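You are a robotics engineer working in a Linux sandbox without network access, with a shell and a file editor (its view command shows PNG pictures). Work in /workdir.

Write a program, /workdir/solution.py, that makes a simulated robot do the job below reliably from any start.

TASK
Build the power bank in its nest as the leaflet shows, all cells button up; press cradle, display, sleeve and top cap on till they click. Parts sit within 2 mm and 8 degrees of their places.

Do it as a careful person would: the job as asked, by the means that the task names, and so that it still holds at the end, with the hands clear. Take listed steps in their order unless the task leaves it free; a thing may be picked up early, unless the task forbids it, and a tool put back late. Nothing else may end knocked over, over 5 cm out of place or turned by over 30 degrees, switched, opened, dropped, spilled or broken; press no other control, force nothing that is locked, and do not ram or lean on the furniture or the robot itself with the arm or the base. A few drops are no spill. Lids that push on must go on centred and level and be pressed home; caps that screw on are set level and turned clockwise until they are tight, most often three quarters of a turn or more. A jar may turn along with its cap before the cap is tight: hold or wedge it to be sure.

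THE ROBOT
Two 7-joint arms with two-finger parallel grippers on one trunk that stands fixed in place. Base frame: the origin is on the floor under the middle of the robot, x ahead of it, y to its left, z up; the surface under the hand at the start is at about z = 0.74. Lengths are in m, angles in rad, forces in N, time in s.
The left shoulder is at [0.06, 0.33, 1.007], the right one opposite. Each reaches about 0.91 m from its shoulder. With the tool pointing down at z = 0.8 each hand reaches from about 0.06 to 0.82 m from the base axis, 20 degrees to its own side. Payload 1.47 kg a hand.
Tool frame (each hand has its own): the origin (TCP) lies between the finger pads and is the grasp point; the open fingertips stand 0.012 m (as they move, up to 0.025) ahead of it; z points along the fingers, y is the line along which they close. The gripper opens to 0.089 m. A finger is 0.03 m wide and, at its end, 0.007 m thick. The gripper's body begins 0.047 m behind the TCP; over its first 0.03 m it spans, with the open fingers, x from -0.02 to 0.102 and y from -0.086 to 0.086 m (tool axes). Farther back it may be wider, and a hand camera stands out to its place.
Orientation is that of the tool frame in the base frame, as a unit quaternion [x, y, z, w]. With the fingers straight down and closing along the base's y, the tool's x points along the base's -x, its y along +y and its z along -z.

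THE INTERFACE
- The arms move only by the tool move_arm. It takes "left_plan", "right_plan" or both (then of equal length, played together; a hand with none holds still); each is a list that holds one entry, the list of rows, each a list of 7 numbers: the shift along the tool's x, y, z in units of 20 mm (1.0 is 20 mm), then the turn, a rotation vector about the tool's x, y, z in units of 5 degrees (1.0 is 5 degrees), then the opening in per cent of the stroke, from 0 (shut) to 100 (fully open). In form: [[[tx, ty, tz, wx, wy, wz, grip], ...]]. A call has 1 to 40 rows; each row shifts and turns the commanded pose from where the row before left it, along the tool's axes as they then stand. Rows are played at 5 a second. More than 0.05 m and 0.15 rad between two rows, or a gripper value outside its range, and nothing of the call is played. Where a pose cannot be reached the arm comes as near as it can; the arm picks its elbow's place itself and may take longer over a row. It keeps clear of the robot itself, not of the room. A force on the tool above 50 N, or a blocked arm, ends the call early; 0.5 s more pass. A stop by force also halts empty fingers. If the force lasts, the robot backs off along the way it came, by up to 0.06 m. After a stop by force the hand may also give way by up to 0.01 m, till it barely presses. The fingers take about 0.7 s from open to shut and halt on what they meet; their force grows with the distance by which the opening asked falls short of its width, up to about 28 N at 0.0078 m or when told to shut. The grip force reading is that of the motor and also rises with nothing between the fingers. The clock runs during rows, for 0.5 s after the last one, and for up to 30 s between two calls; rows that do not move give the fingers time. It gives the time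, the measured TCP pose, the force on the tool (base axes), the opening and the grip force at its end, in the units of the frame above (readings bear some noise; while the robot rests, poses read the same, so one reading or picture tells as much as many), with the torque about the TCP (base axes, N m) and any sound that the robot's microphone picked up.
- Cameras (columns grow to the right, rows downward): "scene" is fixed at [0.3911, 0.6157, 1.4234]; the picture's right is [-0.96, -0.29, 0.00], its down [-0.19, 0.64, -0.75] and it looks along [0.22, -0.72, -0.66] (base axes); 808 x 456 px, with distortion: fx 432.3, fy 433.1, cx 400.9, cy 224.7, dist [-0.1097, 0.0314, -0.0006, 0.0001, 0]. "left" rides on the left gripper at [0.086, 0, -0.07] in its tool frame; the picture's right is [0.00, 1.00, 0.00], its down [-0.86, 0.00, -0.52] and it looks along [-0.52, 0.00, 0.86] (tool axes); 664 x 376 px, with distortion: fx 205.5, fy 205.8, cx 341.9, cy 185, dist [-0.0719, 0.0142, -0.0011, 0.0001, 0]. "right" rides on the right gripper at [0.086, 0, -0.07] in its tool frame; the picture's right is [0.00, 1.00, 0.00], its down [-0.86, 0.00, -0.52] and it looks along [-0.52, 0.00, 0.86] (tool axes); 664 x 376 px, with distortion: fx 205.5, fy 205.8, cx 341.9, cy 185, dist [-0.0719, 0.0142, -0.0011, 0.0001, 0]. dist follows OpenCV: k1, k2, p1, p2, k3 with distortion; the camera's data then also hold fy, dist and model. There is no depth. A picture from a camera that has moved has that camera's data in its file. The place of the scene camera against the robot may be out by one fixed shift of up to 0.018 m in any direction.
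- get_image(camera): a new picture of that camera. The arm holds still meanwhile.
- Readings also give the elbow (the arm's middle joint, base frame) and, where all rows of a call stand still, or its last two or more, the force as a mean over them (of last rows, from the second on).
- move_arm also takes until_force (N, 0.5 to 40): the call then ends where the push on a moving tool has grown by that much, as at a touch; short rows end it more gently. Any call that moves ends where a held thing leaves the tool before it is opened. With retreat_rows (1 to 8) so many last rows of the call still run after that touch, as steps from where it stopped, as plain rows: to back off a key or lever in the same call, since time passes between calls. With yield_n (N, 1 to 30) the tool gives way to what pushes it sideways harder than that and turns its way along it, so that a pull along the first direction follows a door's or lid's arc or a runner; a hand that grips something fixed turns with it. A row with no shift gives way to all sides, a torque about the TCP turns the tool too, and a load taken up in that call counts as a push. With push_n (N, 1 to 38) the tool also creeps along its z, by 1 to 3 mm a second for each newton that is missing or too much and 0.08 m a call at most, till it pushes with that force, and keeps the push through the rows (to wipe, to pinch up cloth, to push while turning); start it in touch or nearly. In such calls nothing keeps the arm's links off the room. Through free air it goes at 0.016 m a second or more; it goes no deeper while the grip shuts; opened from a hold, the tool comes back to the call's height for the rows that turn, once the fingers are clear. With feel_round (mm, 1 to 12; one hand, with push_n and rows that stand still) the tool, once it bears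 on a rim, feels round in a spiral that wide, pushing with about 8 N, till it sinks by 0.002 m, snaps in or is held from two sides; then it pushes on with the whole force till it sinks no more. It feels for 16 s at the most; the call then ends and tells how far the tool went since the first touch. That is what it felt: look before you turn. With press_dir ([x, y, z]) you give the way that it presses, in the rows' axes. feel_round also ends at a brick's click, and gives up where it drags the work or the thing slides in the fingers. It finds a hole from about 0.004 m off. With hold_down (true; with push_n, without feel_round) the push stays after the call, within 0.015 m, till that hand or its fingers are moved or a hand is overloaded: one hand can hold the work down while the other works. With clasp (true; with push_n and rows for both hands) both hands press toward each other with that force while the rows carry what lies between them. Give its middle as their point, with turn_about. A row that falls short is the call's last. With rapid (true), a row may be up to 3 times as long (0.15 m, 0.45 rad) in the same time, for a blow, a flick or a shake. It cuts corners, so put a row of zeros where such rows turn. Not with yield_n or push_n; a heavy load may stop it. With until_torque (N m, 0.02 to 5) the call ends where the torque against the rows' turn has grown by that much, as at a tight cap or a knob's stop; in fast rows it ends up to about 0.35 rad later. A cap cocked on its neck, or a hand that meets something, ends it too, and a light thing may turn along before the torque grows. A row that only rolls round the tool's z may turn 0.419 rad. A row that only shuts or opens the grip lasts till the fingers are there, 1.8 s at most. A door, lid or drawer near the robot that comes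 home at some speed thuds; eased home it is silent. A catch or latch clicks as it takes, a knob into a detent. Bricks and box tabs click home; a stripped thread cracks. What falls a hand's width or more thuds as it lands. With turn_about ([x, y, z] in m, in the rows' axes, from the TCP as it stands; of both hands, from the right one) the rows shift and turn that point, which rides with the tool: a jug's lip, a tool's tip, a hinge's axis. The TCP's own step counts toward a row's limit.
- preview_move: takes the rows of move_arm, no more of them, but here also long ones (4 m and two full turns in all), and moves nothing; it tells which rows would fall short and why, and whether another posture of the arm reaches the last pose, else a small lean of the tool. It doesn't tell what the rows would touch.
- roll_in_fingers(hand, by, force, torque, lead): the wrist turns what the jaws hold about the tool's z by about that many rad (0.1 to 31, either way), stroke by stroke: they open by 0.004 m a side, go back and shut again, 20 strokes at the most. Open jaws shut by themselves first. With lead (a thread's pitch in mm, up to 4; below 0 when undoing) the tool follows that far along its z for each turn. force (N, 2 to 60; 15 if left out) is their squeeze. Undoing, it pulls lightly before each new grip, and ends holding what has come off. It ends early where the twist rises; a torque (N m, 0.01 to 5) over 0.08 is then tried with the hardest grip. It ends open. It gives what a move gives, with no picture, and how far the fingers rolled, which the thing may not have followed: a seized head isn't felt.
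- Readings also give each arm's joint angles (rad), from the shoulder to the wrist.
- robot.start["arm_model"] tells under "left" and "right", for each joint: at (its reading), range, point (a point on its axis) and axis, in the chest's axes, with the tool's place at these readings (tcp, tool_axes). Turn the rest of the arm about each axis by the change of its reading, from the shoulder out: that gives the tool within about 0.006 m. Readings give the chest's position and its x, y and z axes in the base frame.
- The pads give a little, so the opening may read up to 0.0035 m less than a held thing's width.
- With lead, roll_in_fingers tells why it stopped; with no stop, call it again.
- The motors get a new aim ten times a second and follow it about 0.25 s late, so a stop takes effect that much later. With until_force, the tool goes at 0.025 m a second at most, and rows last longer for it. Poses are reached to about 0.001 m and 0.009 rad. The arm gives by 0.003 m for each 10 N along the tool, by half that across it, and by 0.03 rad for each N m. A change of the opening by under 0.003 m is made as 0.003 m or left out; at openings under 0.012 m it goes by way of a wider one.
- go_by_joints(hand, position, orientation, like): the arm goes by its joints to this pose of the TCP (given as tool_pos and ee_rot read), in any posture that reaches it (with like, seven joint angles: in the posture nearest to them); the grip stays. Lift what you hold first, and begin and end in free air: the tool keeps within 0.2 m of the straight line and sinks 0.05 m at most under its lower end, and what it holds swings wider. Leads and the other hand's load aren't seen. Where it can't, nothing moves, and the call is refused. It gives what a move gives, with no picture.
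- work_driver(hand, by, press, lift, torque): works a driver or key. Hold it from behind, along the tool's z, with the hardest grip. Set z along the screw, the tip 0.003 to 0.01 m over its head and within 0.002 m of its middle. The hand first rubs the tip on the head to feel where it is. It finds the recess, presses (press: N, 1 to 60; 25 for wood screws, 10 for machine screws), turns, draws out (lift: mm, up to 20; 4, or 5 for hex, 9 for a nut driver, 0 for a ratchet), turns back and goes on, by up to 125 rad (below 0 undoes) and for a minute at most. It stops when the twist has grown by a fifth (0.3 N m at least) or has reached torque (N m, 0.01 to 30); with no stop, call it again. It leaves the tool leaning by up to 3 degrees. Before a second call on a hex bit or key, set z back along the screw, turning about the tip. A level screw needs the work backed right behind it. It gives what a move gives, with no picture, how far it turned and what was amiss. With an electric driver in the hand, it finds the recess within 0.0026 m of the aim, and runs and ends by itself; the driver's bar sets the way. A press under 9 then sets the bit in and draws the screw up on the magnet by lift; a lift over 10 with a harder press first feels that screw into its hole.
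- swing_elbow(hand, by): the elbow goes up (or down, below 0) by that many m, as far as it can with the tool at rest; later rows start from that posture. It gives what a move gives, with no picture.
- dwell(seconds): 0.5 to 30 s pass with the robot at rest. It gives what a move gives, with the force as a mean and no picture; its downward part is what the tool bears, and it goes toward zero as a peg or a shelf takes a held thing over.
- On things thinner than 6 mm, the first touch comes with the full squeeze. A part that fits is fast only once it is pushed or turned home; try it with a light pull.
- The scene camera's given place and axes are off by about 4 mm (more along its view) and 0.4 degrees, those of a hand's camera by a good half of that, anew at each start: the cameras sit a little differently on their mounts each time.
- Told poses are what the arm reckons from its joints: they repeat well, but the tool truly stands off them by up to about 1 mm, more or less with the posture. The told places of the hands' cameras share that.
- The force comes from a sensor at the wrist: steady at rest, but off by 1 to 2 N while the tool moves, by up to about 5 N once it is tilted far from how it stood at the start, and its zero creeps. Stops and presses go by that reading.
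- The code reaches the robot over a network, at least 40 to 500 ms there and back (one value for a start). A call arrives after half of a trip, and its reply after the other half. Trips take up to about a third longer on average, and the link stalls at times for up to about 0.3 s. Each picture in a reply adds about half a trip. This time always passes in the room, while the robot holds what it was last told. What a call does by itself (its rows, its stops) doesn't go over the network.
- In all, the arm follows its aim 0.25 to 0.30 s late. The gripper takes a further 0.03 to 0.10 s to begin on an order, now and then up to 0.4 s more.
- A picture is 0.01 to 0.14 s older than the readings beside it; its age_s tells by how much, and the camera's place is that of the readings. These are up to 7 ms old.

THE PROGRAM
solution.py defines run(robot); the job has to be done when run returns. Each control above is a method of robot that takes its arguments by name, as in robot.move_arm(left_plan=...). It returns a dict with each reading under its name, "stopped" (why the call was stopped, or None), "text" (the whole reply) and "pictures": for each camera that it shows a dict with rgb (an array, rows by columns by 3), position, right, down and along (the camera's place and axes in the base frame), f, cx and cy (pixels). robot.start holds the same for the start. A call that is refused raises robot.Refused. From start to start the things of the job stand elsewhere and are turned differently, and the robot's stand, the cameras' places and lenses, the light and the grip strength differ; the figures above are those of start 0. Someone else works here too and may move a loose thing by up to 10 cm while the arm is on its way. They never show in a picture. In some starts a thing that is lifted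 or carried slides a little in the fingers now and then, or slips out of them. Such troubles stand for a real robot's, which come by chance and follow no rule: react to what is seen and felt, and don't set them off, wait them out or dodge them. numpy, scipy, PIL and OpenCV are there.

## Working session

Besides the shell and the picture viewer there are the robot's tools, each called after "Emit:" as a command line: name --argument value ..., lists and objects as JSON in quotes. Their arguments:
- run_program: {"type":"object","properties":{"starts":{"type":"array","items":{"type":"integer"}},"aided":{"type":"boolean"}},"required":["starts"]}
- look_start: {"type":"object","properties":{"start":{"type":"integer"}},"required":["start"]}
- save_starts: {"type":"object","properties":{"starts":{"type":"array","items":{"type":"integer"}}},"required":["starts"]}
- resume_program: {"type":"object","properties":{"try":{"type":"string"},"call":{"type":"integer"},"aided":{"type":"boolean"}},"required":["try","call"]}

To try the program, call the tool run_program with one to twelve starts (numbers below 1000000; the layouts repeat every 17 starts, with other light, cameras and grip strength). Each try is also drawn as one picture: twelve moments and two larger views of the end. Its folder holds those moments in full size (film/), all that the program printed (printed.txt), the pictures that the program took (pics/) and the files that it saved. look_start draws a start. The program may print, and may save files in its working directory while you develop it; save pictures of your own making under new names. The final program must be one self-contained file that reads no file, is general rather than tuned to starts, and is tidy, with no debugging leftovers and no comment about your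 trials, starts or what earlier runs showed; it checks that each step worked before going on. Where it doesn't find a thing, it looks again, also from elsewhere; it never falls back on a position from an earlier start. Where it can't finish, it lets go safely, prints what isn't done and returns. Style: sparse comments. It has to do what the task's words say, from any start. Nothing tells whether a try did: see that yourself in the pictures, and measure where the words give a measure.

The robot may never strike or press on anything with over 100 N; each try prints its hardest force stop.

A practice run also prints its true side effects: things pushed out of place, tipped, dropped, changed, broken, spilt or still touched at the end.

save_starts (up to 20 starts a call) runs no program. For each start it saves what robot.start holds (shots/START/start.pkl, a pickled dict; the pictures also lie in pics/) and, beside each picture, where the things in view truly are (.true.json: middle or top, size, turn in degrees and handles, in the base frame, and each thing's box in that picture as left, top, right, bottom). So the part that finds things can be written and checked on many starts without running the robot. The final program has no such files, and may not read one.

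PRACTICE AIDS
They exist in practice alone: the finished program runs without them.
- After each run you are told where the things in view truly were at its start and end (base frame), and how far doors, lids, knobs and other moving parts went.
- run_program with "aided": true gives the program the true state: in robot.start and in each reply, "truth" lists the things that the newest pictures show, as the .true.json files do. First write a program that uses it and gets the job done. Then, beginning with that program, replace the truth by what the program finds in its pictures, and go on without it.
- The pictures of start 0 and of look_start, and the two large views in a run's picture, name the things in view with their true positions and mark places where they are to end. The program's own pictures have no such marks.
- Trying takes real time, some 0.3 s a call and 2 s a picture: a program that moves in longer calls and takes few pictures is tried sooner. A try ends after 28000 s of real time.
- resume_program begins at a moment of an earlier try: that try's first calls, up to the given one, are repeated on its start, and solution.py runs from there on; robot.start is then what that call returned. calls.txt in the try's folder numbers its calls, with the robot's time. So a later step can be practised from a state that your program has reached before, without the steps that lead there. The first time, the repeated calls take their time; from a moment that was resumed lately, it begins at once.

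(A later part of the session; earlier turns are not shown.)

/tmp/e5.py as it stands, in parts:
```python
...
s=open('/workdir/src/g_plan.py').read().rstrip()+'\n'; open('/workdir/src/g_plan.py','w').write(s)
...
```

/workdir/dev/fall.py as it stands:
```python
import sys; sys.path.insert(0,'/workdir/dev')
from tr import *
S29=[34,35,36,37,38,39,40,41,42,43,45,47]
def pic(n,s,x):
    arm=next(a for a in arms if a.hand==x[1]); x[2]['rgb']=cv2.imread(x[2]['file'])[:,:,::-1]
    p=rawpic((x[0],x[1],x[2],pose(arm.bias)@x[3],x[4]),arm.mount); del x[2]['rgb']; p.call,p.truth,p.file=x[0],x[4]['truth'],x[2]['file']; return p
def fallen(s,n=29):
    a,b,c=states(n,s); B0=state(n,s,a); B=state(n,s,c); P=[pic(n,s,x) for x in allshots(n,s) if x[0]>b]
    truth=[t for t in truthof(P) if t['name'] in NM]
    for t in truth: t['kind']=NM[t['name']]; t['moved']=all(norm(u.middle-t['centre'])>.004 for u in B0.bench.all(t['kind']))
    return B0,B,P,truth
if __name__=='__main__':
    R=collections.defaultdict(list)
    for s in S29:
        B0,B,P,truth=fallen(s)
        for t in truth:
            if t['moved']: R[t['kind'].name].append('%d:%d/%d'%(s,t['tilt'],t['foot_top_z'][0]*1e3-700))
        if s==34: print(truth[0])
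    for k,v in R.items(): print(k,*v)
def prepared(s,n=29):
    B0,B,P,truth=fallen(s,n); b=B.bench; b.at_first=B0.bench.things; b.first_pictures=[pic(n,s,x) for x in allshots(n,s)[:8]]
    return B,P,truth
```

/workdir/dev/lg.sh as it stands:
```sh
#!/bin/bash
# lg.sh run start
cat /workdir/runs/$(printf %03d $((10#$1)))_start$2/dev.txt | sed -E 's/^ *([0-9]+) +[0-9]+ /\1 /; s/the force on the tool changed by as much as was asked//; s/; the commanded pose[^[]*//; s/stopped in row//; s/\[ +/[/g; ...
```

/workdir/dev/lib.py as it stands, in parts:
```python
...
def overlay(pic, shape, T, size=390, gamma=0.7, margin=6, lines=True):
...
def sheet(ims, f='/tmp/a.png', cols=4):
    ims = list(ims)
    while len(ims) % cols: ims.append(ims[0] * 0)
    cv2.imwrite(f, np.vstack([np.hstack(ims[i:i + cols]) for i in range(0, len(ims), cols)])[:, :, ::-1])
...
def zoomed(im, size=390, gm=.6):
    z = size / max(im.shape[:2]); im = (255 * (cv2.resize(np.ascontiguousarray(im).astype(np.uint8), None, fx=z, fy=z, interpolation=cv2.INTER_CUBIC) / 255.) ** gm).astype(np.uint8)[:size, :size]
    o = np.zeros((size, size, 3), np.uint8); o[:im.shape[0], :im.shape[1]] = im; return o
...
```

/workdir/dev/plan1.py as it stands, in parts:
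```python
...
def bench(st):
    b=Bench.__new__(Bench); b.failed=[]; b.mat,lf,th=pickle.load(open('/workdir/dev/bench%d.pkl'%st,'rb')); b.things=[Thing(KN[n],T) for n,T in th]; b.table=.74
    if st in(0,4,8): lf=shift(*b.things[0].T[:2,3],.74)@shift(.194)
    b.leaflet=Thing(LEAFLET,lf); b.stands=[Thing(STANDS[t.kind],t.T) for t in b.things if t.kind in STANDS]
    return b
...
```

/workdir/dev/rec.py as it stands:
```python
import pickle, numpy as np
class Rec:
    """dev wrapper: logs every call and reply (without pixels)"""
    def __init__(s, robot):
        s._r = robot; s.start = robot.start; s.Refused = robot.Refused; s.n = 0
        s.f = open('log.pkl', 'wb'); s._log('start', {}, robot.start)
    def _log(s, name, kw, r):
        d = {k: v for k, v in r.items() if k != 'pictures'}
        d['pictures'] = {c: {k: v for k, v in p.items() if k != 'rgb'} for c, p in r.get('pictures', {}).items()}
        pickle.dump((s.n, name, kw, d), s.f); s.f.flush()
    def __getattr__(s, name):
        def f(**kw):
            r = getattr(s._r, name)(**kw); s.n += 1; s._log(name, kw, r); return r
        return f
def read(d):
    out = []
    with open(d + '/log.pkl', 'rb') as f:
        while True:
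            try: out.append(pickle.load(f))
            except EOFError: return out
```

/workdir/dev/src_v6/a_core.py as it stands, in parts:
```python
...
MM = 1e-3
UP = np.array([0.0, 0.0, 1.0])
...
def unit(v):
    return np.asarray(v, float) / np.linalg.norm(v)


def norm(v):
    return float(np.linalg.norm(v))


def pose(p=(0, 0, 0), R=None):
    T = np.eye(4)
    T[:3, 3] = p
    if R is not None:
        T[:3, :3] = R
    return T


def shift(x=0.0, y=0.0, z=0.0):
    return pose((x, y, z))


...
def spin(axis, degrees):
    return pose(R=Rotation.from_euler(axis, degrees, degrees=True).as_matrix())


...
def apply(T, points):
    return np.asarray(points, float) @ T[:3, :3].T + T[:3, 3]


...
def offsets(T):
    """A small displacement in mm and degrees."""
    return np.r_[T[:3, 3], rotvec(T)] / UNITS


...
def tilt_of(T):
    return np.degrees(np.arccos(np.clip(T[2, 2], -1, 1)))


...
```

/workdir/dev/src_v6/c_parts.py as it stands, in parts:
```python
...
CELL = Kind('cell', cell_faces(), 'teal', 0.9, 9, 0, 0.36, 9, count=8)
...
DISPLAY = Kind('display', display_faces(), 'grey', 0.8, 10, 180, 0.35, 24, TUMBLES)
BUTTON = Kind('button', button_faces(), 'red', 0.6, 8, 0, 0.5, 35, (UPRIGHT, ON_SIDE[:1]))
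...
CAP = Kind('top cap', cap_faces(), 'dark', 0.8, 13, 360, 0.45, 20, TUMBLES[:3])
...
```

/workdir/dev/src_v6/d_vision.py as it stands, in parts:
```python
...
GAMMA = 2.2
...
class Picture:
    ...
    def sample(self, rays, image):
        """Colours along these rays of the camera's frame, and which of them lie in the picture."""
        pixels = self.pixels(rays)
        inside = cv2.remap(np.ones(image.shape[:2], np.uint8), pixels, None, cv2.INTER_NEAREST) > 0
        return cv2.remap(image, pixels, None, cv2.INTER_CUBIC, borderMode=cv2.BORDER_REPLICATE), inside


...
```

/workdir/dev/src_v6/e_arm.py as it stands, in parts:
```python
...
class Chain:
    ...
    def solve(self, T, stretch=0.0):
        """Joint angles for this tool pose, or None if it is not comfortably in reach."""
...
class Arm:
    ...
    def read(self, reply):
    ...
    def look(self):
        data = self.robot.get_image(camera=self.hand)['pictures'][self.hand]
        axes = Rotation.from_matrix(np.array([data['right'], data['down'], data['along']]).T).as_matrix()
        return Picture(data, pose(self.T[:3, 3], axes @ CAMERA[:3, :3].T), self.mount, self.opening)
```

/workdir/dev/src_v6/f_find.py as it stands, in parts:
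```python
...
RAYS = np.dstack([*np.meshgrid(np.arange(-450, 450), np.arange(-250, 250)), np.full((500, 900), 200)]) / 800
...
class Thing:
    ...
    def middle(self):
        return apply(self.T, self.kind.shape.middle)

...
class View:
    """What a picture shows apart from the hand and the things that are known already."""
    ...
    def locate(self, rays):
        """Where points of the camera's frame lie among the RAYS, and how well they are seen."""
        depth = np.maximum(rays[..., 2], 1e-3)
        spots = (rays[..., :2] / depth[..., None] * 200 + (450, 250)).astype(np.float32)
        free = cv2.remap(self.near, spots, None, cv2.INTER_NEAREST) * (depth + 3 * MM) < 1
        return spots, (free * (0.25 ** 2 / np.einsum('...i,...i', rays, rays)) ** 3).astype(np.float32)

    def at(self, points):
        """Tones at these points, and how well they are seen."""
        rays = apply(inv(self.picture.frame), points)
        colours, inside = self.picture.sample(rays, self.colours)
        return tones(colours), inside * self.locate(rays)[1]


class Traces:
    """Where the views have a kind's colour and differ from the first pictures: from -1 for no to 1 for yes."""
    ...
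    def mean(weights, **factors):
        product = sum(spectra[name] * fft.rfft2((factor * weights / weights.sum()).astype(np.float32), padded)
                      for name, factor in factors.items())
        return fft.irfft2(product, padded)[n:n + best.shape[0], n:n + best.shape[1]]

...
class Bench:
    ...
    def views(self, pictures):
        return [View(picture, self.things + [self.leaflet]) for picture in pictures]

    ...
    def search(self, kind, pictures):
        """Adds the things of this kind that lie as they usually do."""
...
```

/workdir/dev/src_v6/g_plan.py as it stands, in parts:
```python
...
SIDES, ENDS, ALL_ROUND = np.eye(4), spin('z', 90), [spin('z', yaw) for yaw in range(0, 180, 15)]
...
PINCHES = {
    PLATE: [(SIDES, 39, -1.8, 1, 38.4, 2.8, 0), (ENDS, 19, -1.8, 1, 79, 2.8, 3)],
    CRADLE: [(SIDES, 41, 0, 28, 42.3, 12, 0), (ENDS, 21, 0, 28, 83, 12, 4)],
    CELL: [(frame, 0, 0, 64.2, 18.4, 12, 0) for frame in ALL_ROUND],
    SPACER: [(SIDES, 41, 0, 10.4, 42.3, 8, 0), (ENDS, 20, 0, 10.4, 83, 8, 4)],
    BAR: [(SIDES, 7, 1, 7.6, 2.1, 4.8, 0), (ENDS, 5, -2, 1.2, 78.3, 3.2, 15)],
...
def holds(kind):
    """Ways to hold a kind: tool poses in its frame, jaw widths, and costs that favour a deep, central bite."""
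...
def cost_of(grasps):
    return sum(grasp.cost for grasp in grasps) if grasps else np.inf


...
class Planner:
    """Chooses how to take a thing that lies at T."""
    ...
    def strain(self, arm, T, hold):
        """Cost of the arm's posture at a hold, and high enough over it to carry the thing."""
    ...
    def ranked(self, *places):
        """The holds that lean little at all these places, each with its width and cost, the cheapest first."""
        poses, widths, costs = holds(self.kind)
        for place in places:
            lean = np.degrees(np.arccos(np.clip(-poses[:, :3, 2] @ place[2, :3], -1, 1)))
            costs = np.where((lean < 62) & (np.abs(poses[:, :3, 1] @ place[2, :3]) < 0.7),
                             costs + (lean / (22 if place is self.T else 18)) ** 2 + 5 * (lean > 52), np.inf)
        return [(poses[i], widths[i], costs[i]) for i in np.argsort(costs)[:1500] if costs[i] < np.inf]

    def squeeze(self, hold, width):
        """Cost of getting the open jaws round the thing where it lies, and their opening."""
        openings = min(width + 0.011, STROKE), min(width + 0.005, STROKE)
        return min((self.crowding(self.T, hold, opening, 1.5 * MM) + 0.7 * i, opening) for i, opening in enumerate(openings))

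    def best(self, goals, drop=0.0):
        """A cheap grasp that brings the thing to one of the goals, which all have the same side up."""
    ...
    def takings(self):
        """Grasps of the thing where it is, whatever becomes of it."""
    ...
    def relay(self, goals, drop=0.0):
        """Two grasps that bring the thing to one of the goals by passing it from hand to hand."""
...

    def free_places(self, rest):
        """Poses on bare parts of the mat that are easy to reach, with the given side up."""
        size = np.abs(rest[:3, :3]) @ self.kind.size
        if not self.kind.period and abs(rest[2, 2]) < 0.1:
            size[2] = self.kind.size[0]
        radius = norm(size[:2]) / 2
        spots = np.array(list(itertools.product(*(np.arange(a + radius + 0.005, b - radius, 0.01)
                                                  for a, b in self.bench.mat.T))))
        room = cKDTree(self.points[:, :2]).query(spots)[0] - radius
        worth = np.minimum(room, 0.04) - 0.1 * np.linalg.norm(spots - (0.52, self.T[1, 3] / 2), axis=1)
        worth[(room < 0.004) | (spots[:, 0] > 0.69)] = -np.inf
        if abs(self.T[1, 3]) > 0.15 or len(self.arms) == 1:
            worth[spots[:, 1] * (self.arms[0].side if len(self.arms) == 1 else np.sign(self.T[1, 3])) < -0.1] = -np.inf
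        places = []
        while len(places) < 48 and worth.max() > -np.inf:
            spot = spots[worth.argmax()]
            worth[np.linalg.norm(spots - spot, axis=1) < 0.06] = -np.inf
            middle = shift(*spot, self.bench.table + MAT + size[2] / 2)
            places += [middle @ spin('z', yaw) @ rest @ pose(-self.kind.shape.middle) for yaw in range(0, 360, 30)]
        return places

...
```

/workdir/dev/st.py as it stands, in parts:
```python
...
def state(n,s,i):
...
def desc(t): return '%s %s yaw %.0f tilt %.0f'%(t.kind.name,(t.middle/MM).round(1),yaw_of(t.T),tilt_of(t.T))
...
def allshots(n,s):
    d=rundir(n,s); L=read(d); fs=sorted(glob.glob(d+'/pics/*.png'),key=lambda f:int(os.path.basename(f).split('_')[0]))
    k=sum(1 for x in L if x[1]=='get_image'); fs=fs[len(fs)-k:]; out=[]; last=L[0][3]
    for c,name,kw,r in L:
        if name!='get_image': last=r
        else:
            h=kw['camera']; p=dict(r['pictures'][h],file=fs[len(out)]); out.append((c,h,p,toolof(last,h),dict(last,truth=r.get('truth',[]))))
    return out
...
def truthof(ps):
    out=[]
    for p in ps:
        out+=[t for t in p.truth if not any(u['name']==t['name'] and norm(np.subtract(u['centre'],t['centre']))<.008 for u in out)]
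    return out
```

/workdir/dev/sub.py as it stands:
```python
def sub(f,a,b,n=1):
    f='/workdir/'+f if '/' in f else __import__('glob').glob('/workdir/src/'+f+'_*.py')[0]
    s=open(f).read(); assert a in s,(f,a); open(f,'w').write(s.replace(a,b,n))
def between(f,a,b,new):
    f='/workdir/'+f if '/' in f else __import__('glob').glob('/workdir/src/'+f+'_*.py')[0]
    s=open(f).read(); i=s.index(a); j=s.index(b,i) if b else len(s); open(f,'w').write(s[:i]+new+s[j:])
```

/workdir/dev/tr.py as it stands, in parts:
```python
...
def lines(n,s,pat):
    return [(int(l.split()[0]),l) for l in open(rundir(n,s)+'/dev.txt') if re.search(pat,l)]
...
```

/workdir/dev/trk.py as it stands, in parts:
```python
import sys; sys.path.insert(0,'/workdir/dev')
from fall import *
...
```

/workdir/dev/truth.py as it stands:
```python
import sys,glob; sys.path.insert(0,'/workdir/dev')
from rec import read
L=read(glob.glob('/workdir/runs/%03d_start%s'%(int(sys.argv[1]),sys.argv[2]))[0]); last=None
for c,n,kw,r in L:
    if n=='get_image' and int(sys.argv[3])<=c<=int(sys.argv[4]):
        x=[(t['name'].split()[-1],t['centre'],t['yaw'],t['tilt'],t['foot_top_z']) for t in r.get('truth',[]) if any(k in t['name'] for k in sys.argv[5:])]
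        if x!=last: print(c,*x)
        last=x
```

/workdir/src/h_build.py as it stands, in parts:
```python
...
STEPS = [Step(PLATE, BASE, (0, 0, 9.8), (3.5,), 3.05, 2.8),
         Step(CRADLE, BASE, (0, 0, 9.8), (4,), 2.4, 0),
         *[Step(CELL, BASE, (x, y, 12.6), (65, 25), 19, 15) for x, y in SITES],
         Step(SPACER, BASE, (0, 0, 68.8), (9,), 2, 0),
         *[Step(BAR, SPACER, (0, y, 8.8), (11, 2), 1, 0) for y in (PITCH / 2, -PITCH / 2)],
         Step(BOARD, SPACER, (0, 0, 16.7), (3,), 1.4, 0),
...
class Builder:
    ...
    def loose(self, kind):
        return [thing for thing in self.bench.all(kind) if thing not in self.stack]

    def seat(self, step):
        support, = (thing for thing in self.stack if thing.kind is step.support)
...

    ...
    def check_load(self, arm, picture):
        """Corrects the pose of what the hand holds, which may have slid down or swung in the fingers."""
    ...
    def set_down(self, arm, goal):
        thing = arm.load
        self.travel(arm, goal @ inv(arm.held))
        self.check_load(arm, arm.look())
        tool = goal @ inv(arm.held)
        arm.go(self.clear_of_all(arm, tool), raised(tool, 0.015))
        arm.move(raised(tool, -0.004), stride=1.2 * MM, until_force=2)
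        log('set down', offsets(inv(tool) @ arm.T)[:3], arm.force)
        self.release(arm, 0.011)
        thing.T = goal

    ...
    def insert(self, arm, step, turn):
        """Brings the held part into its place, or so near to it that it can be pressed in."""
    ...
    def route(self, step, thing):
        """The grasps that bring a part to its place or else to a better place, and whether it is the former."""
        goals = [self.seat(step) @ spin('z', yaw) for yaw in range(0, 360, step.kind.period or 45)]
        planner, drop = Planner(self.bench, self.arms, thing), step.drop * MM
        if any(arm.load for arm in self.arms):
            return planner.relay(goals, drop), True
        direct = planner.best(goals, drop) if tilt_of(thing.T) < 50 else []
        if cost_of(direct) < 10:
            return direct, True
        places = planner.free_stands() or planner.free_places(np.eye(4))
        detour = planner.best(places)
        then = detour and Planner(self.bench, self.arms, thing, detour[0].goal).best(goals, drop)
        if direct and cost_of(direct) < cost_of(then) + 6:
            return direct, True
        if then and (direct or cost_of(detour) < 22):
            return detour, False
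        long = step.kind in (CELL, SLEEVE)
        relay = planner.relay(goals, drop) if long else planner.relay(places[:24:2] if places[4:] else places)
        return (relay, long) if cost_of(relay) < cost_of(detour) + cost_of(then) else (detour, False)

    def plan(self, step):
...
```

```bash
cd /workdir && cat > /tmp/t.py <<'EOF'
import re,glob,numpy as np,collections
np.set_printoptions(precision=2,suppress=True,linewidth=200)
R=collections.defaultdict(list)
for f in sorted(glob.glob('/workdir/runs/031_*/dev.txt')+glob.glob('/workdir/runs/025_*/dev.txt')):
    L=open(f).read().split('\n')
    for i,l in enumerate(L):
        if ' lower ' in l and 'in hand' in L[i-1] and 'in hand' in L[i-3] and not re.search('SWUNG|SLID',L[i-1]+L[i-3]):
            k=re.search(r'in hand (\D+) \[',L[i-1])[1]; g=lambda s: np.array(s.split('[')[2][:-1].split(),float)[[0,1,2,4]]
            R[k].append([*g(L[i-3]),*g(L[i-1]),'FEEL' in L[i+1]])
for k,v in R.items():
    v=np.array(v); print('%-15s'%k,len(v),'h1',v[:,:4].mean(0),v[:,:4].std(0),'h2',v[:,4:8].mean(0),v[:,4:8].std(0),'sum sd',(v[:,:4]+v[:,4:8]).std(0),'feel',v[:,8].sum())
EOF
python3 /tmp/t.py; cat runs/031_*/dev.txt | grep -E "SWUNG|SLID" | tr -s ' ' | cut -c1-130
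```

```text
contact plate   25 h1 [ 0.03 -0.02 -0.    0.04] [0.31 0.03 0.04 0.22] h2 [-0.01  0.02 -0.03 -0.23] [0.1  0.03 0.03 0.39] sum sd [0.32 0.04 0.07 0.55] feel 5.0
cradle          23 h1 [ 0.09 -0.03  0.09  0.14] [0.23 0.03 0.14 0.15] h2 [-0.04  0.    0.06 -0.01] [0.16 0.02 0.11 0.12] sum sd [0.2  0.03 0.22 0.1 ] feel 0.0
cell            187 h1 [0.05 0.   0.01 0.04] [0.27 0.04 0.03 0.1 ] h2 [-0.03  0.    0.   -0.04] [0.08 0.03 0.01 0.15] sum sd [0.31 0.05 0.03 0.2 ] feel 25.0
spacer          21 h1 [-0.03 -0.01  0.06  0.08] [0.23 0.04 0.07 0.16] h2 [-0.06 -0.01  0.06 -0.03] [0.06 0.02 0.04 0.07] sum sd [0.24 0.03 0.1  0.12] feel 0.0
charging board  28 h1 [ 0.06 -0.06  0.02  0.21] [0.29 0.05 0.04 0.16] h2 [0.1  0.02 0.   0.04] [0.19 0.05 0.03 0.19] sum sd [0.4  0.06 0.07 0.28] feel 8.0
display         17 h1 [-0.16 -0.02 -0.    0.14] [0.39 0.04 0.04 0.26] h2 [-0.05  0.01 -0.    0.01] [0.07 0.03 0.01 0.18] sum sd [0.38 0.05 0.04 0.4 ] feel 0.0
button          16 h1 [-0.14 -0.01 -0.01  0.  ] [0.25 0.01 0.02 0.06] h2 [-0.19 -0.01 -0.02 -0.  ] [0.08 0.01 0.01 0.01] sum sd [0.29 0.02 0.02 0.06] feel 4.0
sleeve          25 h1 [-0.06 -0.01  0.08  0.21] [0.35 0.07 0.21 0.62] h2 [-0.01 -0.01 -0.02  0.14] [0.18 0.04 0.13 0.13] sum sd [0.41 0.1  0.32 0.61] feel 12.0
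top cap         17 h1 [-0.21  0.03  0.07  0.31] [0.31 0.05 0.07 0.5 ] h2 [ 0.46 -0.05  0.13 -0.33] [0.67 0.04 0.12 0.44] sum sd [0.72 0.03 0.16 0.73] feel 12.0
contact bar     14 h1 [ 0.26 -0.04  0.    0.01] [0.21 0.05 0.01 0.05] h2 [ 0.04  0.06 -0.01  0.09] [0.16 0.06 0.01 0.07] sum sd [0.21 0.06 0.01 0.09] feel 3.0
 305 478 in hand contact bar [ 0.63 0.67 -0.31 -0.33] SWUNG [ 0.24 0.05 0.04 -0.13 5.82 -0.02]
 394 627 in hand charging board [0.49 0.46 0.49 0.47] SLID [-0.1 -0.02 1.22 0.22 -0.38 0.05]
 71 150 in hand cradle [0.48 0.46 0.61 0.59] SLID [ 0.16 -0.04 5.05 0.02 0.4 -0.06]
 275 525 in hand contact bar [ 0.66 0.69 -0.29 0.66] SWUNG [ 0.3 0.11 0.02 -0.21 4.35 0.05]
 282 455 in hand contact bar [ 0.68 0.69 -0.28 -0.3 ] SWUNG [0.37 0.01 0.01 0.01 3.16 0.03]
 299 478 in hand contact bar [ 0.67 0.69 -0.31 0.63] SWUNG [ 0.35 0.01 0.01 -0.01 2.96 0.01]
 335 545 in hand display [0.72 0.7 0.73 0.7 ] SLID [ 0.03 -0.02 1.03 -0.16 -0.14 0.01]
 179 340 in hand cell [0.43 0.45 0.42 0.54] SLIDSWUNG [ -0.06 0.12 5.22 -1.04 -12.72 0.02]
 338 661 in hand cell [0.37 0.38 0.36 0.36] SWUNG [-0.03 0.01 0.4 -0.41 6.9 -0.21]
 347 693 in hand cell [0.34 0.37 0.31 0.35] SWUNG [ 0.15 -0.01 0.28 -0.19 -5.44 -0.09]
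 354 723 in hand cell [ 0.34 0.34 -0.61 -0.61] SWUNG [ 0.08 -0.03 0.2 0.41 4.74 -0.16]
 359 750 in hand cell [0.34 0.32 0.43 0.26] SLID [-0.07 0.05 4.58 0.18 -0.17 0. ]
 361 752 in hand cell [0.43 0.4 0.4 0.46] SLIDSWUNG [ -0.12 0.04 1.01 -0.12 -11.93 -0.6 ]
 368 782 in hand cell [0.44 0.62 0.42 0.61] SWUNG [ -0.66 0.02 0.95 -0.29 -10.22 -0.41]
 332 491 in hand button [0.73 0.74 0.71 0.71] SWUNG [-0.18 -0.01 -0. 0.01 2.6 0.03]
 444 682 in hand top cap [0.6 0.57 0.61 0.59] SLID [-0.34 0.05 1.41 -0.11 0.45 0.08]
 301 487 in hand contact bar [ 0.58 0.59 -0.38 -0.4 ] SWUNG [ 0.2 0.01 0.01 -0.02 2.21 0.01]
 323 512 in hand contact bar [ 0.52 0.55 -0.42 -0.44] SWUNG [ 0.19 0.18 0.03 -0.37 4.98 0.11]
 264 537 in hand contact bar [ 0.59 0.6 -0.37 -0.39] SWUNG [ 0.16 -0.02 0.01 0.01 2.91 -0.01]
 210 353 in hand cell [0.4 0.4 0.34 0.35] SWUNG [ 0.04 -0.04 0.28 0.03 -5.65 -0. ]
 546 870 in hand contact bar [ 0.68 0.69 -0.28 -0.31] SWUNG [ 0.37 0.02 0.02 -0.04 4.21 0.02]
 638 1035 in hand sleeve [0.49 0.47 0.5 0.47] SLID [-0.24 0.14 0.45 0.22 0.35 0.27]
 285 487 in hand contact bar [ 0.65 0.67 -0.3 -0.32] SWUNG [ 0.28 0.14 0.04 -0.25 5.69 0.05]
 323 561 in hand display [0.6 0.66 0.59 0.63] SWUNG [-0.37 -0.03 -0.02 0.13 -2.62 -0.02]
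 354 534 in hand spacer [0.43 0.44 0.64 0.61] SLID [-0.08 0.02 4.95 0.17 -0.57 -0.11]
 374 557 in hand contact bar [ 0.64 0.69 -0.29 -0.32] SWUNG [ 0.3 0.14 0.03 -0.29 5.12 0.08]
 434 645 in hand contact bar [ 0.64 0.66 -0.32 -0.34] SWUNG [ 0.25 0.12 0.02 -0.26 4.64 0.07]
 714 1127 in hand top cap [0.57 0.54 0.58 0.55] SLID [-0.76 -0.02 1.14 -0.05 0.38 -0.15]
 132 271 in hand cell [0.34 0.37 0.54 0.52] SLID [-0.02 -0.13 7.1 0.55 -0.04 0. ]
 284 564 in hand contact bar [ 0.59 0.63 -0.35 0.6 ] SWUNG [ 0.25 -0. 0.01 0.04 3.21 0.01]
```

```bash
cd /workdir && cat > /tmp/e.py <<'EOF'
import sys; sys.path.insert(0,'/workdir/dev')
from sub import *
sub('h',"""            self.check_load(arm, arm.look())
            aim = shift""","""            if kind is not CAP:
                self.check_load(arm, arm.look())
            aim = shift""")
EOF
python3 /tmp/e.py; for s in 52 55 63 67; do echo "--- $s"; W=140 dev/lg.sh 031 $s | grep -v " push " | grep -m2 -B9 -A2 "cannot be" | tail -16; done
```

```text
--- 52
334 lower [0.36 -0.02 1.] [-0.5 0.5 1.4]
337 >>> heard: snap
339 == STEP 15 button cpu 51
339 grasp left direct 1.5 [-5.66 -5.66 28.31] 0 9
344 sight button 0.73 [-0.64 -0.73 0.47 -0.26 0.31 0.] [733.02 192.23 752.46] 0.4 2
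346 last look 0.15 [-0.14 0.08 -0. 0. -0. 0.]
346 TROUBLE the button has moved
381 HUNT button True 0.78 [664.92 211.62 751.26] 176 [664.53 211.68 752.] 180.0
381 == STEP 15 button cpu 58
381 TROUBLE the button cannot be taken hold of
407 == STEP 15 button cpu 87
407 TROUBLE the button cannot be taken hold of
433 == STEP 15 button cpu 114
433 TROUBLE the button cannot be taken hold of
--- 55
410 last look 0.65 [0.31 0.22 -0.01 -0.02 0.05 0.]
413 gripped 18.1 [0.01 -0.33 0.29] [0.7 0.5 -0.6]
418 in hand cell [0.61 0.54 0.58 0.52] [0.39 -0.01 0.04 -0.22 0.04 -0.]
418 track cradle 0.69 [0.15 0.15 0.04 -0.01] [-0.74 -0.4 0.14]
420 in hand cell [0.54 0.51 0.51 0.49] [-0. 0.05 -0. -0.47 0.24 -0.]
421 lower [-0.12 -0.31 14.86] [0.7 0.4 -0.8]
423 track cradle 0.71 [0.27 -0.29 0.07 -0.11] [-0.48 -0.69 0.02]
423 inspect cell 0.7 [-0.28 0.16 -0.13 -0.12 -0.76 -0.]
423 == STEP 9 cell cpu 97
423 TROUBLE the cell cannot be taken hold of
449 == STEP 9 cell cpu 100
449 TROUBLE the cell cannot be taken hold of
475 == STEP 9 cell cpu 103
475 TROUBLE the cell cannot be taken hold of
--- 63
208 last look 0.52 [0.46 0.4 -0.01 0. -0.1 0.]
211 gripped 18.0 [0.17 -0.1 -0.16] [0. 0.3 -0.2]
216 in hand cell [0.56 0.54 0.54 0.51] [0.08 0. 0.02 -0.48 -0.03 0.]
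216 track cradle 0.72 [0.11 -0.38 0.02 -0.18] [-0.16 0.04 -0.27]
218 in hand cell [0.51 0.47 0.48 0.45] [0.09 0.01 0.01 -0.12 0.17 -0.]
219 lower [-0.7 0.16 13.98] [0.7 0.3 -0.6]
221 track cradle 0.69 [-0.11 0.33 -0.04 0.23] [-0.27 0.37 -0.05]
221 inspect cell 0.73 [0.2 0.36 -0.07 -0.78 0.39 0.]
221 == STEP 9 cell cpu 47
221 TROUBLE the cell cannot be taken hold of
247 == STEP 9 cell cpu 59
247 TROUBLE the cell cannot be taken hold of
273 == STEP 9 cell cpu 72
273 TROUBLE the cell cannot be taken hold of
--- 67
305 == STEP 14 display cpu 50
305 grasp left direct 0.5 [-0. 0. 28.47] 0 14
310 sight display 0.65 [-0.44 0.46 -0.92 0.08 1.38 -1.72] [706.69 400.14 749.48] 1.4 2
312 last look 0.63 [0.87 -0.32 0.01 0.01 0.01 -0.53]
314 gripped 13.9 [0.07 0.08 -0.2] [0.4 0.1 0.7]
317 >>> heard: thud
317 TROUBLE the display slipped out of the fingers
351 HUNT display True 0.66 [656.95 87.06 752.54] 90 [656.9 88.83 752.55] 90.0
351 == STEP 14 display cpu 57
351 TROUBLE the display cannot be taken hold of
377 == STEP 14 display cpu 74
377 TROUBLE the display cannot be taken hold of
403 == STEP 14 display cpu 91
403 TROUBLE the display cannot be taken hold of
```

```bash
cd /workdir && W=140 dev/lg.sh 031 55 | grep -v " push " | grep -B8 -A4 "slipped\|does not go" | cut -c1-120; cat > /tmp/v.py <<'EOF'
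import sys; sys.path.insert(0,'/workdir/dev')
from fall import *
ims=[]
for s,st,kind in ((55,423,CELL),(63,221,CELL),(67,351,DISPLAY)):
    B=state(31,s,st); t=B.loose(kind)[0]; print(desc(t),B.bench.mat,six(B.bench.leaflet.T),desc(B.nest))
    P=[pic(31,s,x) for x in allshots(31,s) if st-8<x[0]<=st+28]
    print([(x['centre'],x['tilt'],x['yaw']) for x in truthof(P) if norm(x['centre']-t.middle)<.02])
    P.sort(key=lambda p:-View(p,B.stack).at(t.middle[None,None])[1].sum())
    ims+=[overlay(p,kind.shape,t.T,300,margin=45) for p in P[:2]]
sheet(ims,cols=3)
EOF
python3 /tmp/v.py
```

```text
258 FEEL [-0.08 -2.85 8.19] [-2.7 0.4 5.5] 
260 track cradle 0.73 [0.11 0.3 0.05 0.46] [-0.12 -0.27 -0.15]
260 inspect cell 0.72 [-0.56 -0.3 0.06 0.13 -0.33 0.]
260 == STEP 7 cell cpu 67
260 grasp right direct 1.3 [-2.29 0. 77.18] 10 18
265 sight cell 0.73 [0.67 -0.33 0.11 -0.1 -0.38 -0.] [786.21 -192.85 778.75] 0.4 2
267 last look 0.5 [0.11 -0.04 -0.01 -0.01 -0.07 -0.]
272 gripped 18.5 [-0.21 -0.48 -0.25] [0.5 0.5 -0.1]
274 TROUBLE the cell slipped out of the fingers
308 HUNT cell True 0.55 [784.61 -235.8 754.21] 91 [784.14 -235.97 755.06] 90.0
308 == STEP 7 cell cpu 85
308 grasp right direct 0.4 [-0. -0. 77.2] 0 18
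311 sight cell 0.8 [-0.63 -0.05 -0.02 -0. -0. -0.] [605.84 -320.88 778.62] 0.0 1
--
354 in hand cell [0.34 0.34 -0.61 -0.61] SWUNG [0.08 -0.03 0.2 0.41 4.74 -0.16]
355 lower [-0.9 2.41 31.34] [0.7 0. 0.1]
356 FEEL [-2.6 3.71 30.74] [0. -1.1 4.7] 
359 in hand cell [0.34 0.32 0.43 0.26] SLID [-0.07 0.05 4.58 0.18 -0.17 0.]
359 track cradle 0.71 [0.2 -0.23 0.07 0.09] [-0.89 -0.55 0.15]
361 in hand cell [0.43 0.4 0.4 0.46] SLIDSWUNG [-0.12 0.04 1.01 -0.12 -11.93 -0.6]
362 lower [-0.14 1.6 24.83] [0.4 0.4 0.]
363 FEEL [-0.34 3.8 24.13] [-0.4 -1.2 3.9] 
364 TROUBLE the cell does not go in
368 in hand cell [0.44 0.62 0.42 0.61] SWUNG [-0.66 0.02 0.95 -0.29 -10.22 -0.41]
370 set down [0.05 -0.14 1.48] [0.2 0.4 -0.4]
405 HUNT cell True 0.71 [525.18 -109.06 778.41] 0 [525.24 -109.14 778.64] 0.0
405 == STEP 8 cell cpu 96
cell [ 784.1 -236.   755.1] yaw -180 tilt 90 [[ 0.492 -0.422]
 [ 0.788  0.254]] [816. -84. 740.   0.   0.   0.] nest [620.  -85.2 752.2] yaw -90 tilt 0
[([0.784, -0.235, 0.755], 90, 0.0)]
cell [760.7 -22.7 771.5] yaw -2 tilt 40 [[ 0.442 -0.322]
 [ 0.738  0.354]] [764.  18. 740.   0.   0.   0.] nest [569.3  15.8 752.3] yaw -90 tilt 0
[([0.762, -0.024, 0.77], 40, -13.0)]
display [656.9  88.8 752.5] yaw -91 tilt 90 [[ 0.492 -0.274]
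 [ 0.788  0.404]] [822.  66. 740.   0.   0.   0.] nest [620.2  65.1 751.9] yaw -90 tilt 0
[]
```

View /tmp/a.png

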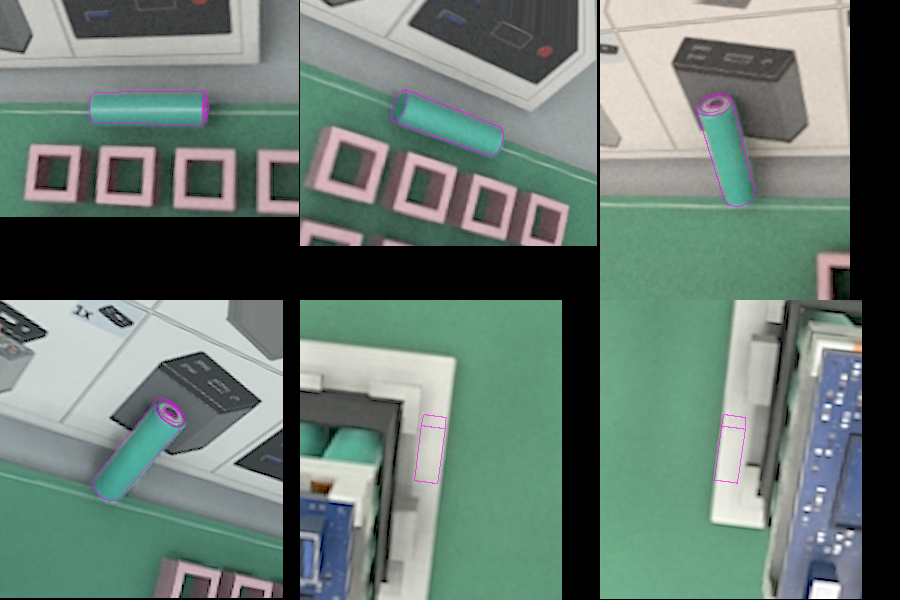

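```bash
cd /workdir && grep -E "likely" runs/031_start67/quiet.txt | head -5;  grep -E "likely" runs/031_start64/quiet.txt | head -8; python3 dev/truth.py 31 67 310 380 display; W=140 dev/lg.sh 031 55 | awk '$1>=325 && $1<=356'| cut -c1-130;  python3 dev/truth.py 31 55 325 350 lithium | tr ')' '\n' | grep -v "0.791\|0.778\|0.755\]"
```

```text
 343   656   likely display 1.0 0.65 [656.95  87.06 752.54] 90 12
 133   212   likely cell 0.7 0.52 [607.75 -49.96 777.85] 171 1
 133   212   likely cell 0.7 0.66 [608.43 -49.78 792.09] 8 1
 187   306   likely cell 0.7 0.59 [603.63 -50.19 778.82] 3 1
 315   495   likely cell 0.97 0.5 [ 621.36 -209.01  755.01] 90 8
 315   495   likely cell 0.96 0.5 [ 621.33 -208.98  755.01] 90 8
 315   495   likely cell 0.85 0.42 [ 621.97 -210.59  755.01] 90 4
 315   495   likely cell 0.84 0.5 [ 621.33 -208.99  755.01] 90 4
 315   495   likely cell 0.81 0.5 [ 621.33 -209.    755.01] 90 4
310 ('display', [0.707, 0.4, 0.751], -37.0, 0, [0.746, 0.756])
320 ('display', [0.649, 0.053, 0.757], 92.0, 90, [0.75, 0.764])
326 track cradle 0.67 [-0.3 0.17 0.06 -0.08] [-0.38 -0.27 -0.49]
326 inspect cell 0.73 [0.02 0.18 -0.08 -0.01 -0.17 -0.]
326 == STEP 8 cell cpu 86
326 grasp right direct 0.3 [-0. -0. 77.2] 0 18
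329 sight cell 0.8 [-0.3 -0.09 -0.02 0. -0. 0.] [691.98 -358.75 778.62] 0.0 1
331 last look 0.5 [0.05 -0.06 0. 0.04 -0.12 0.]
333 gripped 18.5 [-0.21 0.55 0.19] [0. 0.6 0.3]
338 in hand cell [0.37 0.38 0.36 0.36] SWUNG [-0.03 0.01 0.4 -0.41 6.9 -0.21]
338 track cradle 0.68 [0.09 0.03 0.02 0.27] [-0.29 -0.24 -0.22]
340 in hand cell [0.35 0.34 0.32 0.33] [0.04 -0.03 0.01 -0.13 -0.06 0.]
341 lower [-0.42 -0.26 32.04] [1.1 0.2 0.2]
342 FEEL [-2.42 1.04 32.04] [0.9 -1.6 3.9] 
345 in hand cell [0.38 0.36 0.37 0.36] [-0.11 -0.03 -0.01 0.13 0.03 0.]
345 track cradle 0.72 [-0.5 -0.04 0.04 0.18] [-0.79 -0.28 -0.05]
347 in hand cell [0.34 0.37 0.31 0.35] SWUNG [0.15 -0.01 0.28 -0.19 -5.44 -0.09]
348 lower [-1.33 2.21 32.15] [0.8 0.5 0.4]
349 FEEL [-1.63 4.01 30.95] [0.6 -3.4 4.4] 
352 in hand cell [0.35 0.33 0.32 0.3] [0.16 0. 0.02 -0.1 -0.05 0.]
352 track cradle 0.67 [-0.3 -0.04 0.04 0.1] [-1.09 -0.32 0.06]
354 in hand cell [0.34 0.34 -0.61 -0.61] SWUNG [0.08 -0.03 0.2 0.41 4.74 -0.16]
355 lower [-0.9 2.41 31.34] [0.7 0. 0.1]
356 FEEL [-2.6 3.71 30.74] [0. -1.1 4.7] 

 ('cell', [0.556, -0.115, 0.868], -36.0, 1, [0.836, 0.901]

 ('cell', [0.606, -0.116, 0.852], -37.0, 7, [0.819, 0.886]

 ('cell', [0.557, -0.116, 0.867], -36.0, 10, [0.833, 0.901]

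 ('cell', [0.604, -0.114, 0.85], -36.0, 9, [0.816, 0.884]
```

```bash
cd /workdir && cat > dev/real.py <<'EOF'
import sys; sys.path.insert(0,'/workdir/dev')
from fall import *
def real(n,s,st,kind,near=None):
    """the bench just before a hunt that ended at state st, and the pictures"""
    B=state(n,s,st); b=B.bench; P=[pic(n,s,x) for x in [x for x in allshots(n,s) if x[0]<=st][-10:]]
    b.first_pictures=[pic(n,s,x) for x in allshots(n,s)[:8]]
    l=[l for c,l in lines(n,s,'HUNT') if c==st][-1]; at=np.array(l.split('[')[2].split(']')[0].split(),float)*MM
    t=min(B.loose(kind),key=lambda t:norm(t.middle-at)); b.things.remove(t); return B,P,t
EOF
cat > /tmp/v.py <<'EOF'
import sys; sys.path.insert(0,'/workdir/dev')
from real import *
B,P,t=real(31,67,351,DISPLAY); b=B.bench; V=b.views(P[:8]); tr=Traces(b,DISPLAY,V); x=np.array([.649,.053,.757])
V.sort(key=lambda v:-v.at(x[None,None])[1].sum()); ims=[]
for v in V[:4]:
    sp,w=v.locate(apply(inv(v.picture.frame),x[None,None])); u,r=sp[0,0].astype(int); print(v.picture.call,w)
    e=b.first_pictures[int(np.argmin([norm(offsets(inv(e.frame)@v.picture.frame)) for e in b.first_pictures]))]
    cut=lambda a: a[max(r-40,0):r+40,max(u-40,0):u+40]
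    ims+=[zoomed(cut(255*(p.sample(RAYS,p.light)[0].clip(0,255)/255)**(1/GAMMA)),200) for p in (e,v.picture)]+[zoomed(cut(np.dstack([127+127*tr.maps[v]]*3)),200,1)]
sheet(ims,cols=6)
EOF
python3 /tmp/v.py
```

```text
326 [[0.682]]
340 [[0.278]]
323 [[0.112]]
337 [[0.032]]
```

View /tmp/a.png

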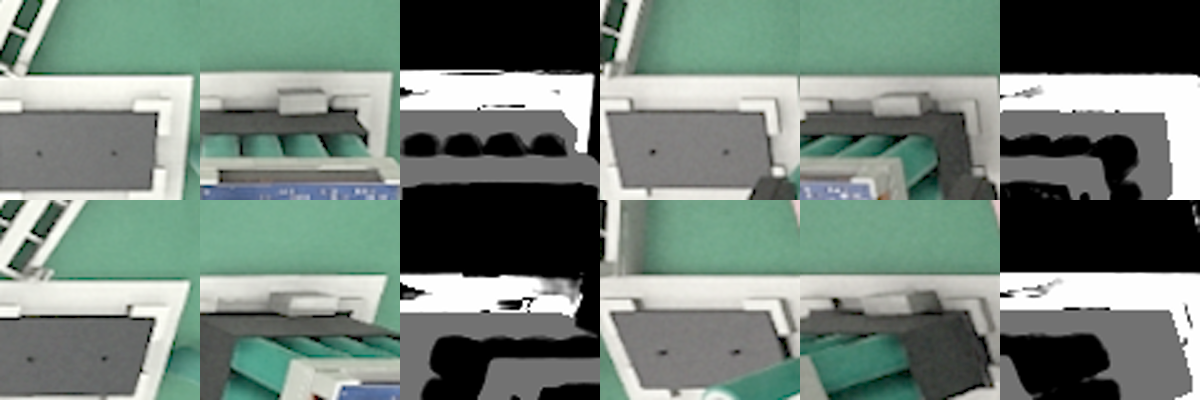

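```bash
cd /workdir && cat > dev/why.py <<'EOF'
import sys; sys.path.insert(0,'/workdir/dev')
from fall import *
def why(B,t):
    pl=Planner(B.bench,arms,t); C=collections.Counter()
    for hold,width,cost in pl.ranked(t.T):
        reach=min(pl.strain(a,t.T,hold) for a in arms)<np.inf; low=any(a.chain.solve(t.T@hold,.015) is not None for a in arms); room=pl.squeeze(hold,width)[0]<np.inf
        C['reach' if reach else 'low' if low else 'far','room' if room else 'tight']+=1
    print(desc(t),dict(C)); g=pl.takings(); print(len(g),[(x.arm.hand[0],round(x.cost,1),(x.hold[:3,3]/MM).round().tolist(),round(tilt_of(x.hold)),round(180-tilt_of(t.T@x.hold))) for x in g[:400:12]])
    return pl
if __name__=='__main__':
  for s,st,kind in ((55,423,CELL),(63,221,CELL)):
    B=state(31,s,st); t=B.loose(kind)[0]; pl=why(B,t); step=STEPS[len(B.stack)-1]
    goals=[B.seat(step)@spin('z',y) for y in range(0,360,45)]; print(cost_of(pl.best(goals,.015)),cost_of(pl.best(pl.free_places(np.eye(4)))),cost_of(pl.relay(goals,.015)))
EOF
python3 dev/why.py; ls -d runs/*_start12 runs/*start29 runs/*start46 2>/dev/null
```

```text
cell [ 784.1 -236.   755.1] yaw -180 tilt 90 {('far', 'tight'): 953, ('reach', 'tight'): 514, ('low', 'tight'): 31, ('far', 'room'): 2}
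0 []
inf inf inf
cell [760.7 -22.7 771.5] yaw -2 tilt 40 {('far', 'tight'): 1089, ('far', 'room'): 42, ('low', 'tight'): 127, ('low', 'room'): 60, ('reach', 'tight'): 140, ('reach', 'room'): 42}
64 [('r', np.float64(2.2), [-23.0, 0.0, 22.0], 120, 20), ('r', np.float64(3.3), [-24.0, 0.0, 37.0], 120, 20), ('l', np.float64(3.8), [-23.0, 0.0, 26.0], 120, 20), ('l', np.float64(4.3), [-23.0, 0.0, 40.0], 120, 20), ('l', np.float64(4.7), [-24.0, 0.0, 32.0], 120, 20), ('r', np.float64(5.3), [-23.0, -6.0, 37.0], 120, 22)]
inf inf inf
runs/007_start12
runs/017_start12
```

```bash
cd /workdir && sed -n 1,100p src/a_core.py; cat dev/plan2.py; cat dev/fall2.py
```

```text
"""Builds the power bank in its nest: plate, cradle, cells, spacer, bars, board, display, button, sleeve, cap."""
import collections
import functools
import itertools
import re

import cv2
import numpy as np
from numpy.linalg import inv
from scipy import fft
from scipy.optimize import least_squares
from scipy.spatial import cKDTree
from scipy.spatial.transform import Rotation

MM = 1e-3
UP = np.array([0.0, 0.0, 1.0])
UNITS = np.repeat([MM, np.pi / 180], 3)
STROKE = 0.0888
MAT, STAND = 0.006, 0.008


class Trouble(Exception):
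    """A step did not work out."""


# ---------------------------------------------------------------- geometry

def unit(v):
    return np.asarray(v, float) / np.linalg.norm(v)


def norm(v):
    return float(np.linalg.norm(v))


def pose(p=(0, 0, 0), R=None):
    T = np.eye(4)
    T[:3, 3] = p
    if R is not None:
        T[:3, :3] = R
    return T


def shift(x=0.0, y=0.0, z=0.0):
    return pose((x, y, z))


def raised(T, height):
    return shift(z=height) @ T


def spin(axis, degrees):
    return pose(R=Rotation.from_euler(axis, degrees, degrees=True).as_matrix())


def twist(v):
    return pose(v[:3], Rotation.from_rotvec(v[3:]).as_matrix())


def apply(T, points):
    return np.asarray(points, float) @ T[:3, :3].T + T[:3, 3]


def rotvec(T):
    return Rotation.from_matrix(T[:3, :3]).as_rotvec()


def offsets(T):
    """A small displacement in mm and degrees."""
    return np.r_[T[:3, 3], rotvec(T)] / UNITS


def yaw_of(T):
    return np.degrees(np.arctan2(T[1, 0], T[0, 0]))


def tilt_of(T):
    return np.degrees(np.arccos(np.clip(T[2, 2], -1, 1)))


def wrap(degrees, period=360.0):
    return (degrees + period / 2) % period - period / 2


def levelled(T, limit=2.5):
    """T with the axis that is within `limit` degrees of the vertical made vertical."""
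    axis = T[:3, np.abs(T[2, :3]).argmax()]
    turn = np.cross(axis * np.sign(axis[2]), UP)
    turn = turn * np.arcsin(norm(turn)) / (norm(turn) + 1e-12)
    return pose(T[:3, 3], Rotation.from_rotvec(turn).as_matrix() @ T[:3, :3]) if norm(turn) < np.radians(limit) else T


def downward(p, yaw=0.0, pitch=0.0):
    """Tool pose with the fingers down; pitch swings them away from the camera's side."""
    return pose(p) @ spin('z', yaw) @ spin('y', 180 - pitch)


def tip_ahead(opening):
    """How far the fingertips stand ahead of the TCP."""
    return np.sqrt(0.055 ** 2 - (0.0355 - (STROKE - opening) / 2) ** 2) - 0.030
import sys; sys.path.insert(0,'/workdir/dev')
from plan1 import *
def show(gs,T): 
    if not gs: return 'none'
    a=gs[0]; s='%s %.1f/%d/w%d %s'%(a.arm.hand[0],a.cost,180-tilt_of(T@a.hold),a.width/MM,(a.hold[:3,3]/MM).round())
    if len(gs)>1: b=gs[1]; s+=' > %.1f/%d/w%d %s face %.1f room %.1f z%.2f'%(b.cost,180-tilt_of(b.goal@b.hold),b.width/MM,(b.hold[:3,3]/MM).round(),-a.hold[:3,2]@b.hold[:3,2],apart(a,b)/MM,a.goal[2,3])
    return s
if __name__=='__main__':
  for st in map(int,sys.argv[1:]):
    b=bench(st); N=b.things[0].T; done=[]
    for k,x,y,z,drop in steps[:-2]:
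        th=[t for t in b.all(k) if t not in done][0]; th.T=N@shift(x*MM,y*MM,(z+9.8)*MM); done.append(th)
    sl,=b.all(SLEEVE); goals=[N@shift(z=.0098)@spin('z',a) for a in (0,180)]
    for flip in (0,180):
        t0=time.time(); T=SLEEVE.turned(sl.T,spin('y',flip)); g=Planner(b,arms,sl,T).relay(goals)
        print(st,show(g,T),'(%.0fs)'%(time.time()-t0),flush=True)
import sys; sys.path.insert(0,'/workdir/dev')
import lib
from fall import *
LINES=[]
lib.log=lambda *a,quiet=False: LINES.append(' '.join(map(str,a)))
def agree(t,u):
    a,b=t['tilt'],tilt_of(u.T)
    if u.kind in (CRADLE,SLEEVE,BUTTON): a,b=min(a,180-a),min(b,180-b)
    return norm(u.middle-t['centre'])<.004 and abs(a-b)<8
def one(s):
    B0,B,P,truth=fallen(s); b=B.bench; t0=time.time(); LINES.clear(); rounds=[]
    B.put_aside=lambda: None
    def survey(o): rounds.append(1); return dict.fromkeys(P[:8] if o is OUTLOOKS[0] else P[8:])
    B.survey=survey; B.review(STEPS[0]); out=[]; loose=[u for u in b.things if u.kind not in (NEST,BASE,RACK)]
    for t in truth:
        u=min(b.all(t['kind']),key=lambda u:norm(u.middle-t['centre']),default=None)
        if u is None or not agree(t,u): out.append('MISS %s %s t%d'%(t['name'].split()[-1],(np.array(t['centre'])*1e3).astype(int),t['tilt'])+(' <- %s t%d'%((u.middle*1e3).astype(int),tilt_of(u.T)) if u and not any(agree(x,u) for x in truth if x['kind'] is u.kind) else ''))
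    for k in (SLEEVE,CAP,BUTTON,DISPLAY,RACK):
        if not any(t['kind'] is k for t in truth) and (k is not RACK or not b.all(k)): out.append('?%s %s'%(k.name,[((u.middle*1e3).astype(int).tolist(),round(tilt_of(u.T))) for u in b.all(k)]))
    print(s,'%.0fs r%d'%(time.time()-t0,len(rounds)),'; '.join(out),flush=True)
    open('/tmp/fall%d.txt'%s,'w').write('\n'.join(LINES)); pickle.dump([(u.kind.name,u.T) for u in b.things],open('/tmp/fall%d.pkl'%s,'wb'))
if __name__=='__main__':
    import multiprocessing as mp
    with mp.Pool(2) as p: p.map(one,list(map(int,sys.argv[1:])) or S29,1)
```

```bash
cd /workdir && cat > /tmp/e.py <<'EOF'
import sys; sys.path.insert(0,'/workdir/dev')
from sub import *
sub('g',"    CELL: [(frame, 0, 0, 64.2, 18.4, 12, 0) for frame in ALL_ROUND],","""    CELL: [(frame, 0, 0, 64.2, 18.4, 12, 0) for frame in ALL_ROUND]
          + [(frame @ shift(z=0.0326) @ spin('x', 90), 3, -3, 3, 65.3, 6, 12) for frame in (SIDES, ENDS)],""")
sub('g',"np.argsort(costs)[:1500] if","np.argsort(costs) if")
sub('g',"    def free_places(self, rest):",'''    def shuffle(self):
        """A grasp that at least brings the thing to an open place, as nearly upright as may be."""
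        now = self.T[2, :3]
        sides = [*np.eye(3)[:2], *-np.eye(3)[:2]] if self.kind.period else [unit(now * (1, 1, 0) + 1e-9)]
        best, limit = [], np.inf
        for up in (UP, *sides, -UP):
            size = self.kind.size
            steady = np.abs(up) @ size < 4 * size.min() or abs(up[2]) == 1
            if steady and up @ now > -0.6 and 40 * (1 - up[2]) < limit:
                grasps = self.best(self.free_places(pose(R=Rotation.align_vectors([UP], [up])[0].as_matrix())))
                if cost_of(grasps) + 40 * (1 - up[2]) < limit:
                    best, limit = grasps, cost_of(grasps) + 40 * (1 - up[2])
        return best

    def free_places(self, rest):''')
sub('h',"""        return (relay, long) if cost_of(relay) < cost_of(detour) + cost_of(then) else (detour, False)
""","""        if cost_of(relay) < cost_of(detour) + cost_of(then):
            return relay, long
        return detour or planner.shuffle(), False
""")
EOF
python3 /tmp/e.py; cat > dev/plan3.py <<'EOF'
import sys; sys.path.insert(0,'/workdir/dev')
from fall import *
def chain(B,step,t):
    out=[]; T0=t.T; t0=time.time()
    for _ in range(4):
        g,direct=B.route(step,t)
        if not g: out.append('NONE'); break
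        out.append('+'.join('%s%.0f/w%d'%(x.arm.hand[0],x.cost,x.width/MM) for x in g)+'/%d>%d'%(180-tilt_of(t.T@g[0].hold),180-tilt_of(g[-1].goal@g[-1].hold))+('' if direct else ' t%d'%round(tilt_of(g[-1].goal))))
        if direct: break
        t.T=g[-1].goal
    else: out.append('LOOP')
    t.T=T0; return ' | '.join(out)+' (%.0fs)'%(time.time()-t0)
if __name__=='__main__':
  print({k.name:len(holds(k)[0]) for k in PINCHES})
  for s,st,kind in ((55,423,CELL),(63,221,CELL),(52,381,BUTTON),(67,351,DISPLAY)):
    B=state(31,s,st); t=B.loose(kind)[0]
    if kind is DISPLAY: t.T=pose((.649,.053,.7565)-t.middle)@t.T
    print(s,chain(B,STEPS[len(B.stack)-1],t))
EOF
python3 dev/plan3.py
```

```text
{'contact plate': 2540, 'cradle': 3828, 'cell': 20464, 'spacer': 3072, 'contact bar': 1668, 'charging board': 2424, 'display': 1836, 'button': 9216, 'sleeve': 11060, 'top cap': 2060}
55 r16/w65/19>19 t90 | r14/w18/44>45 t0 | r0/w18/0>0 (19s)
63 l10/w18+r1/w18/51>0 (27s)
52 l0/w8/0>0 t180 | l0/w8/0>0 t180 | l0/w8/0>0 t180 | l0/w8/0>0 t180 | LOOP (125s)
67 NONE (4s)
```

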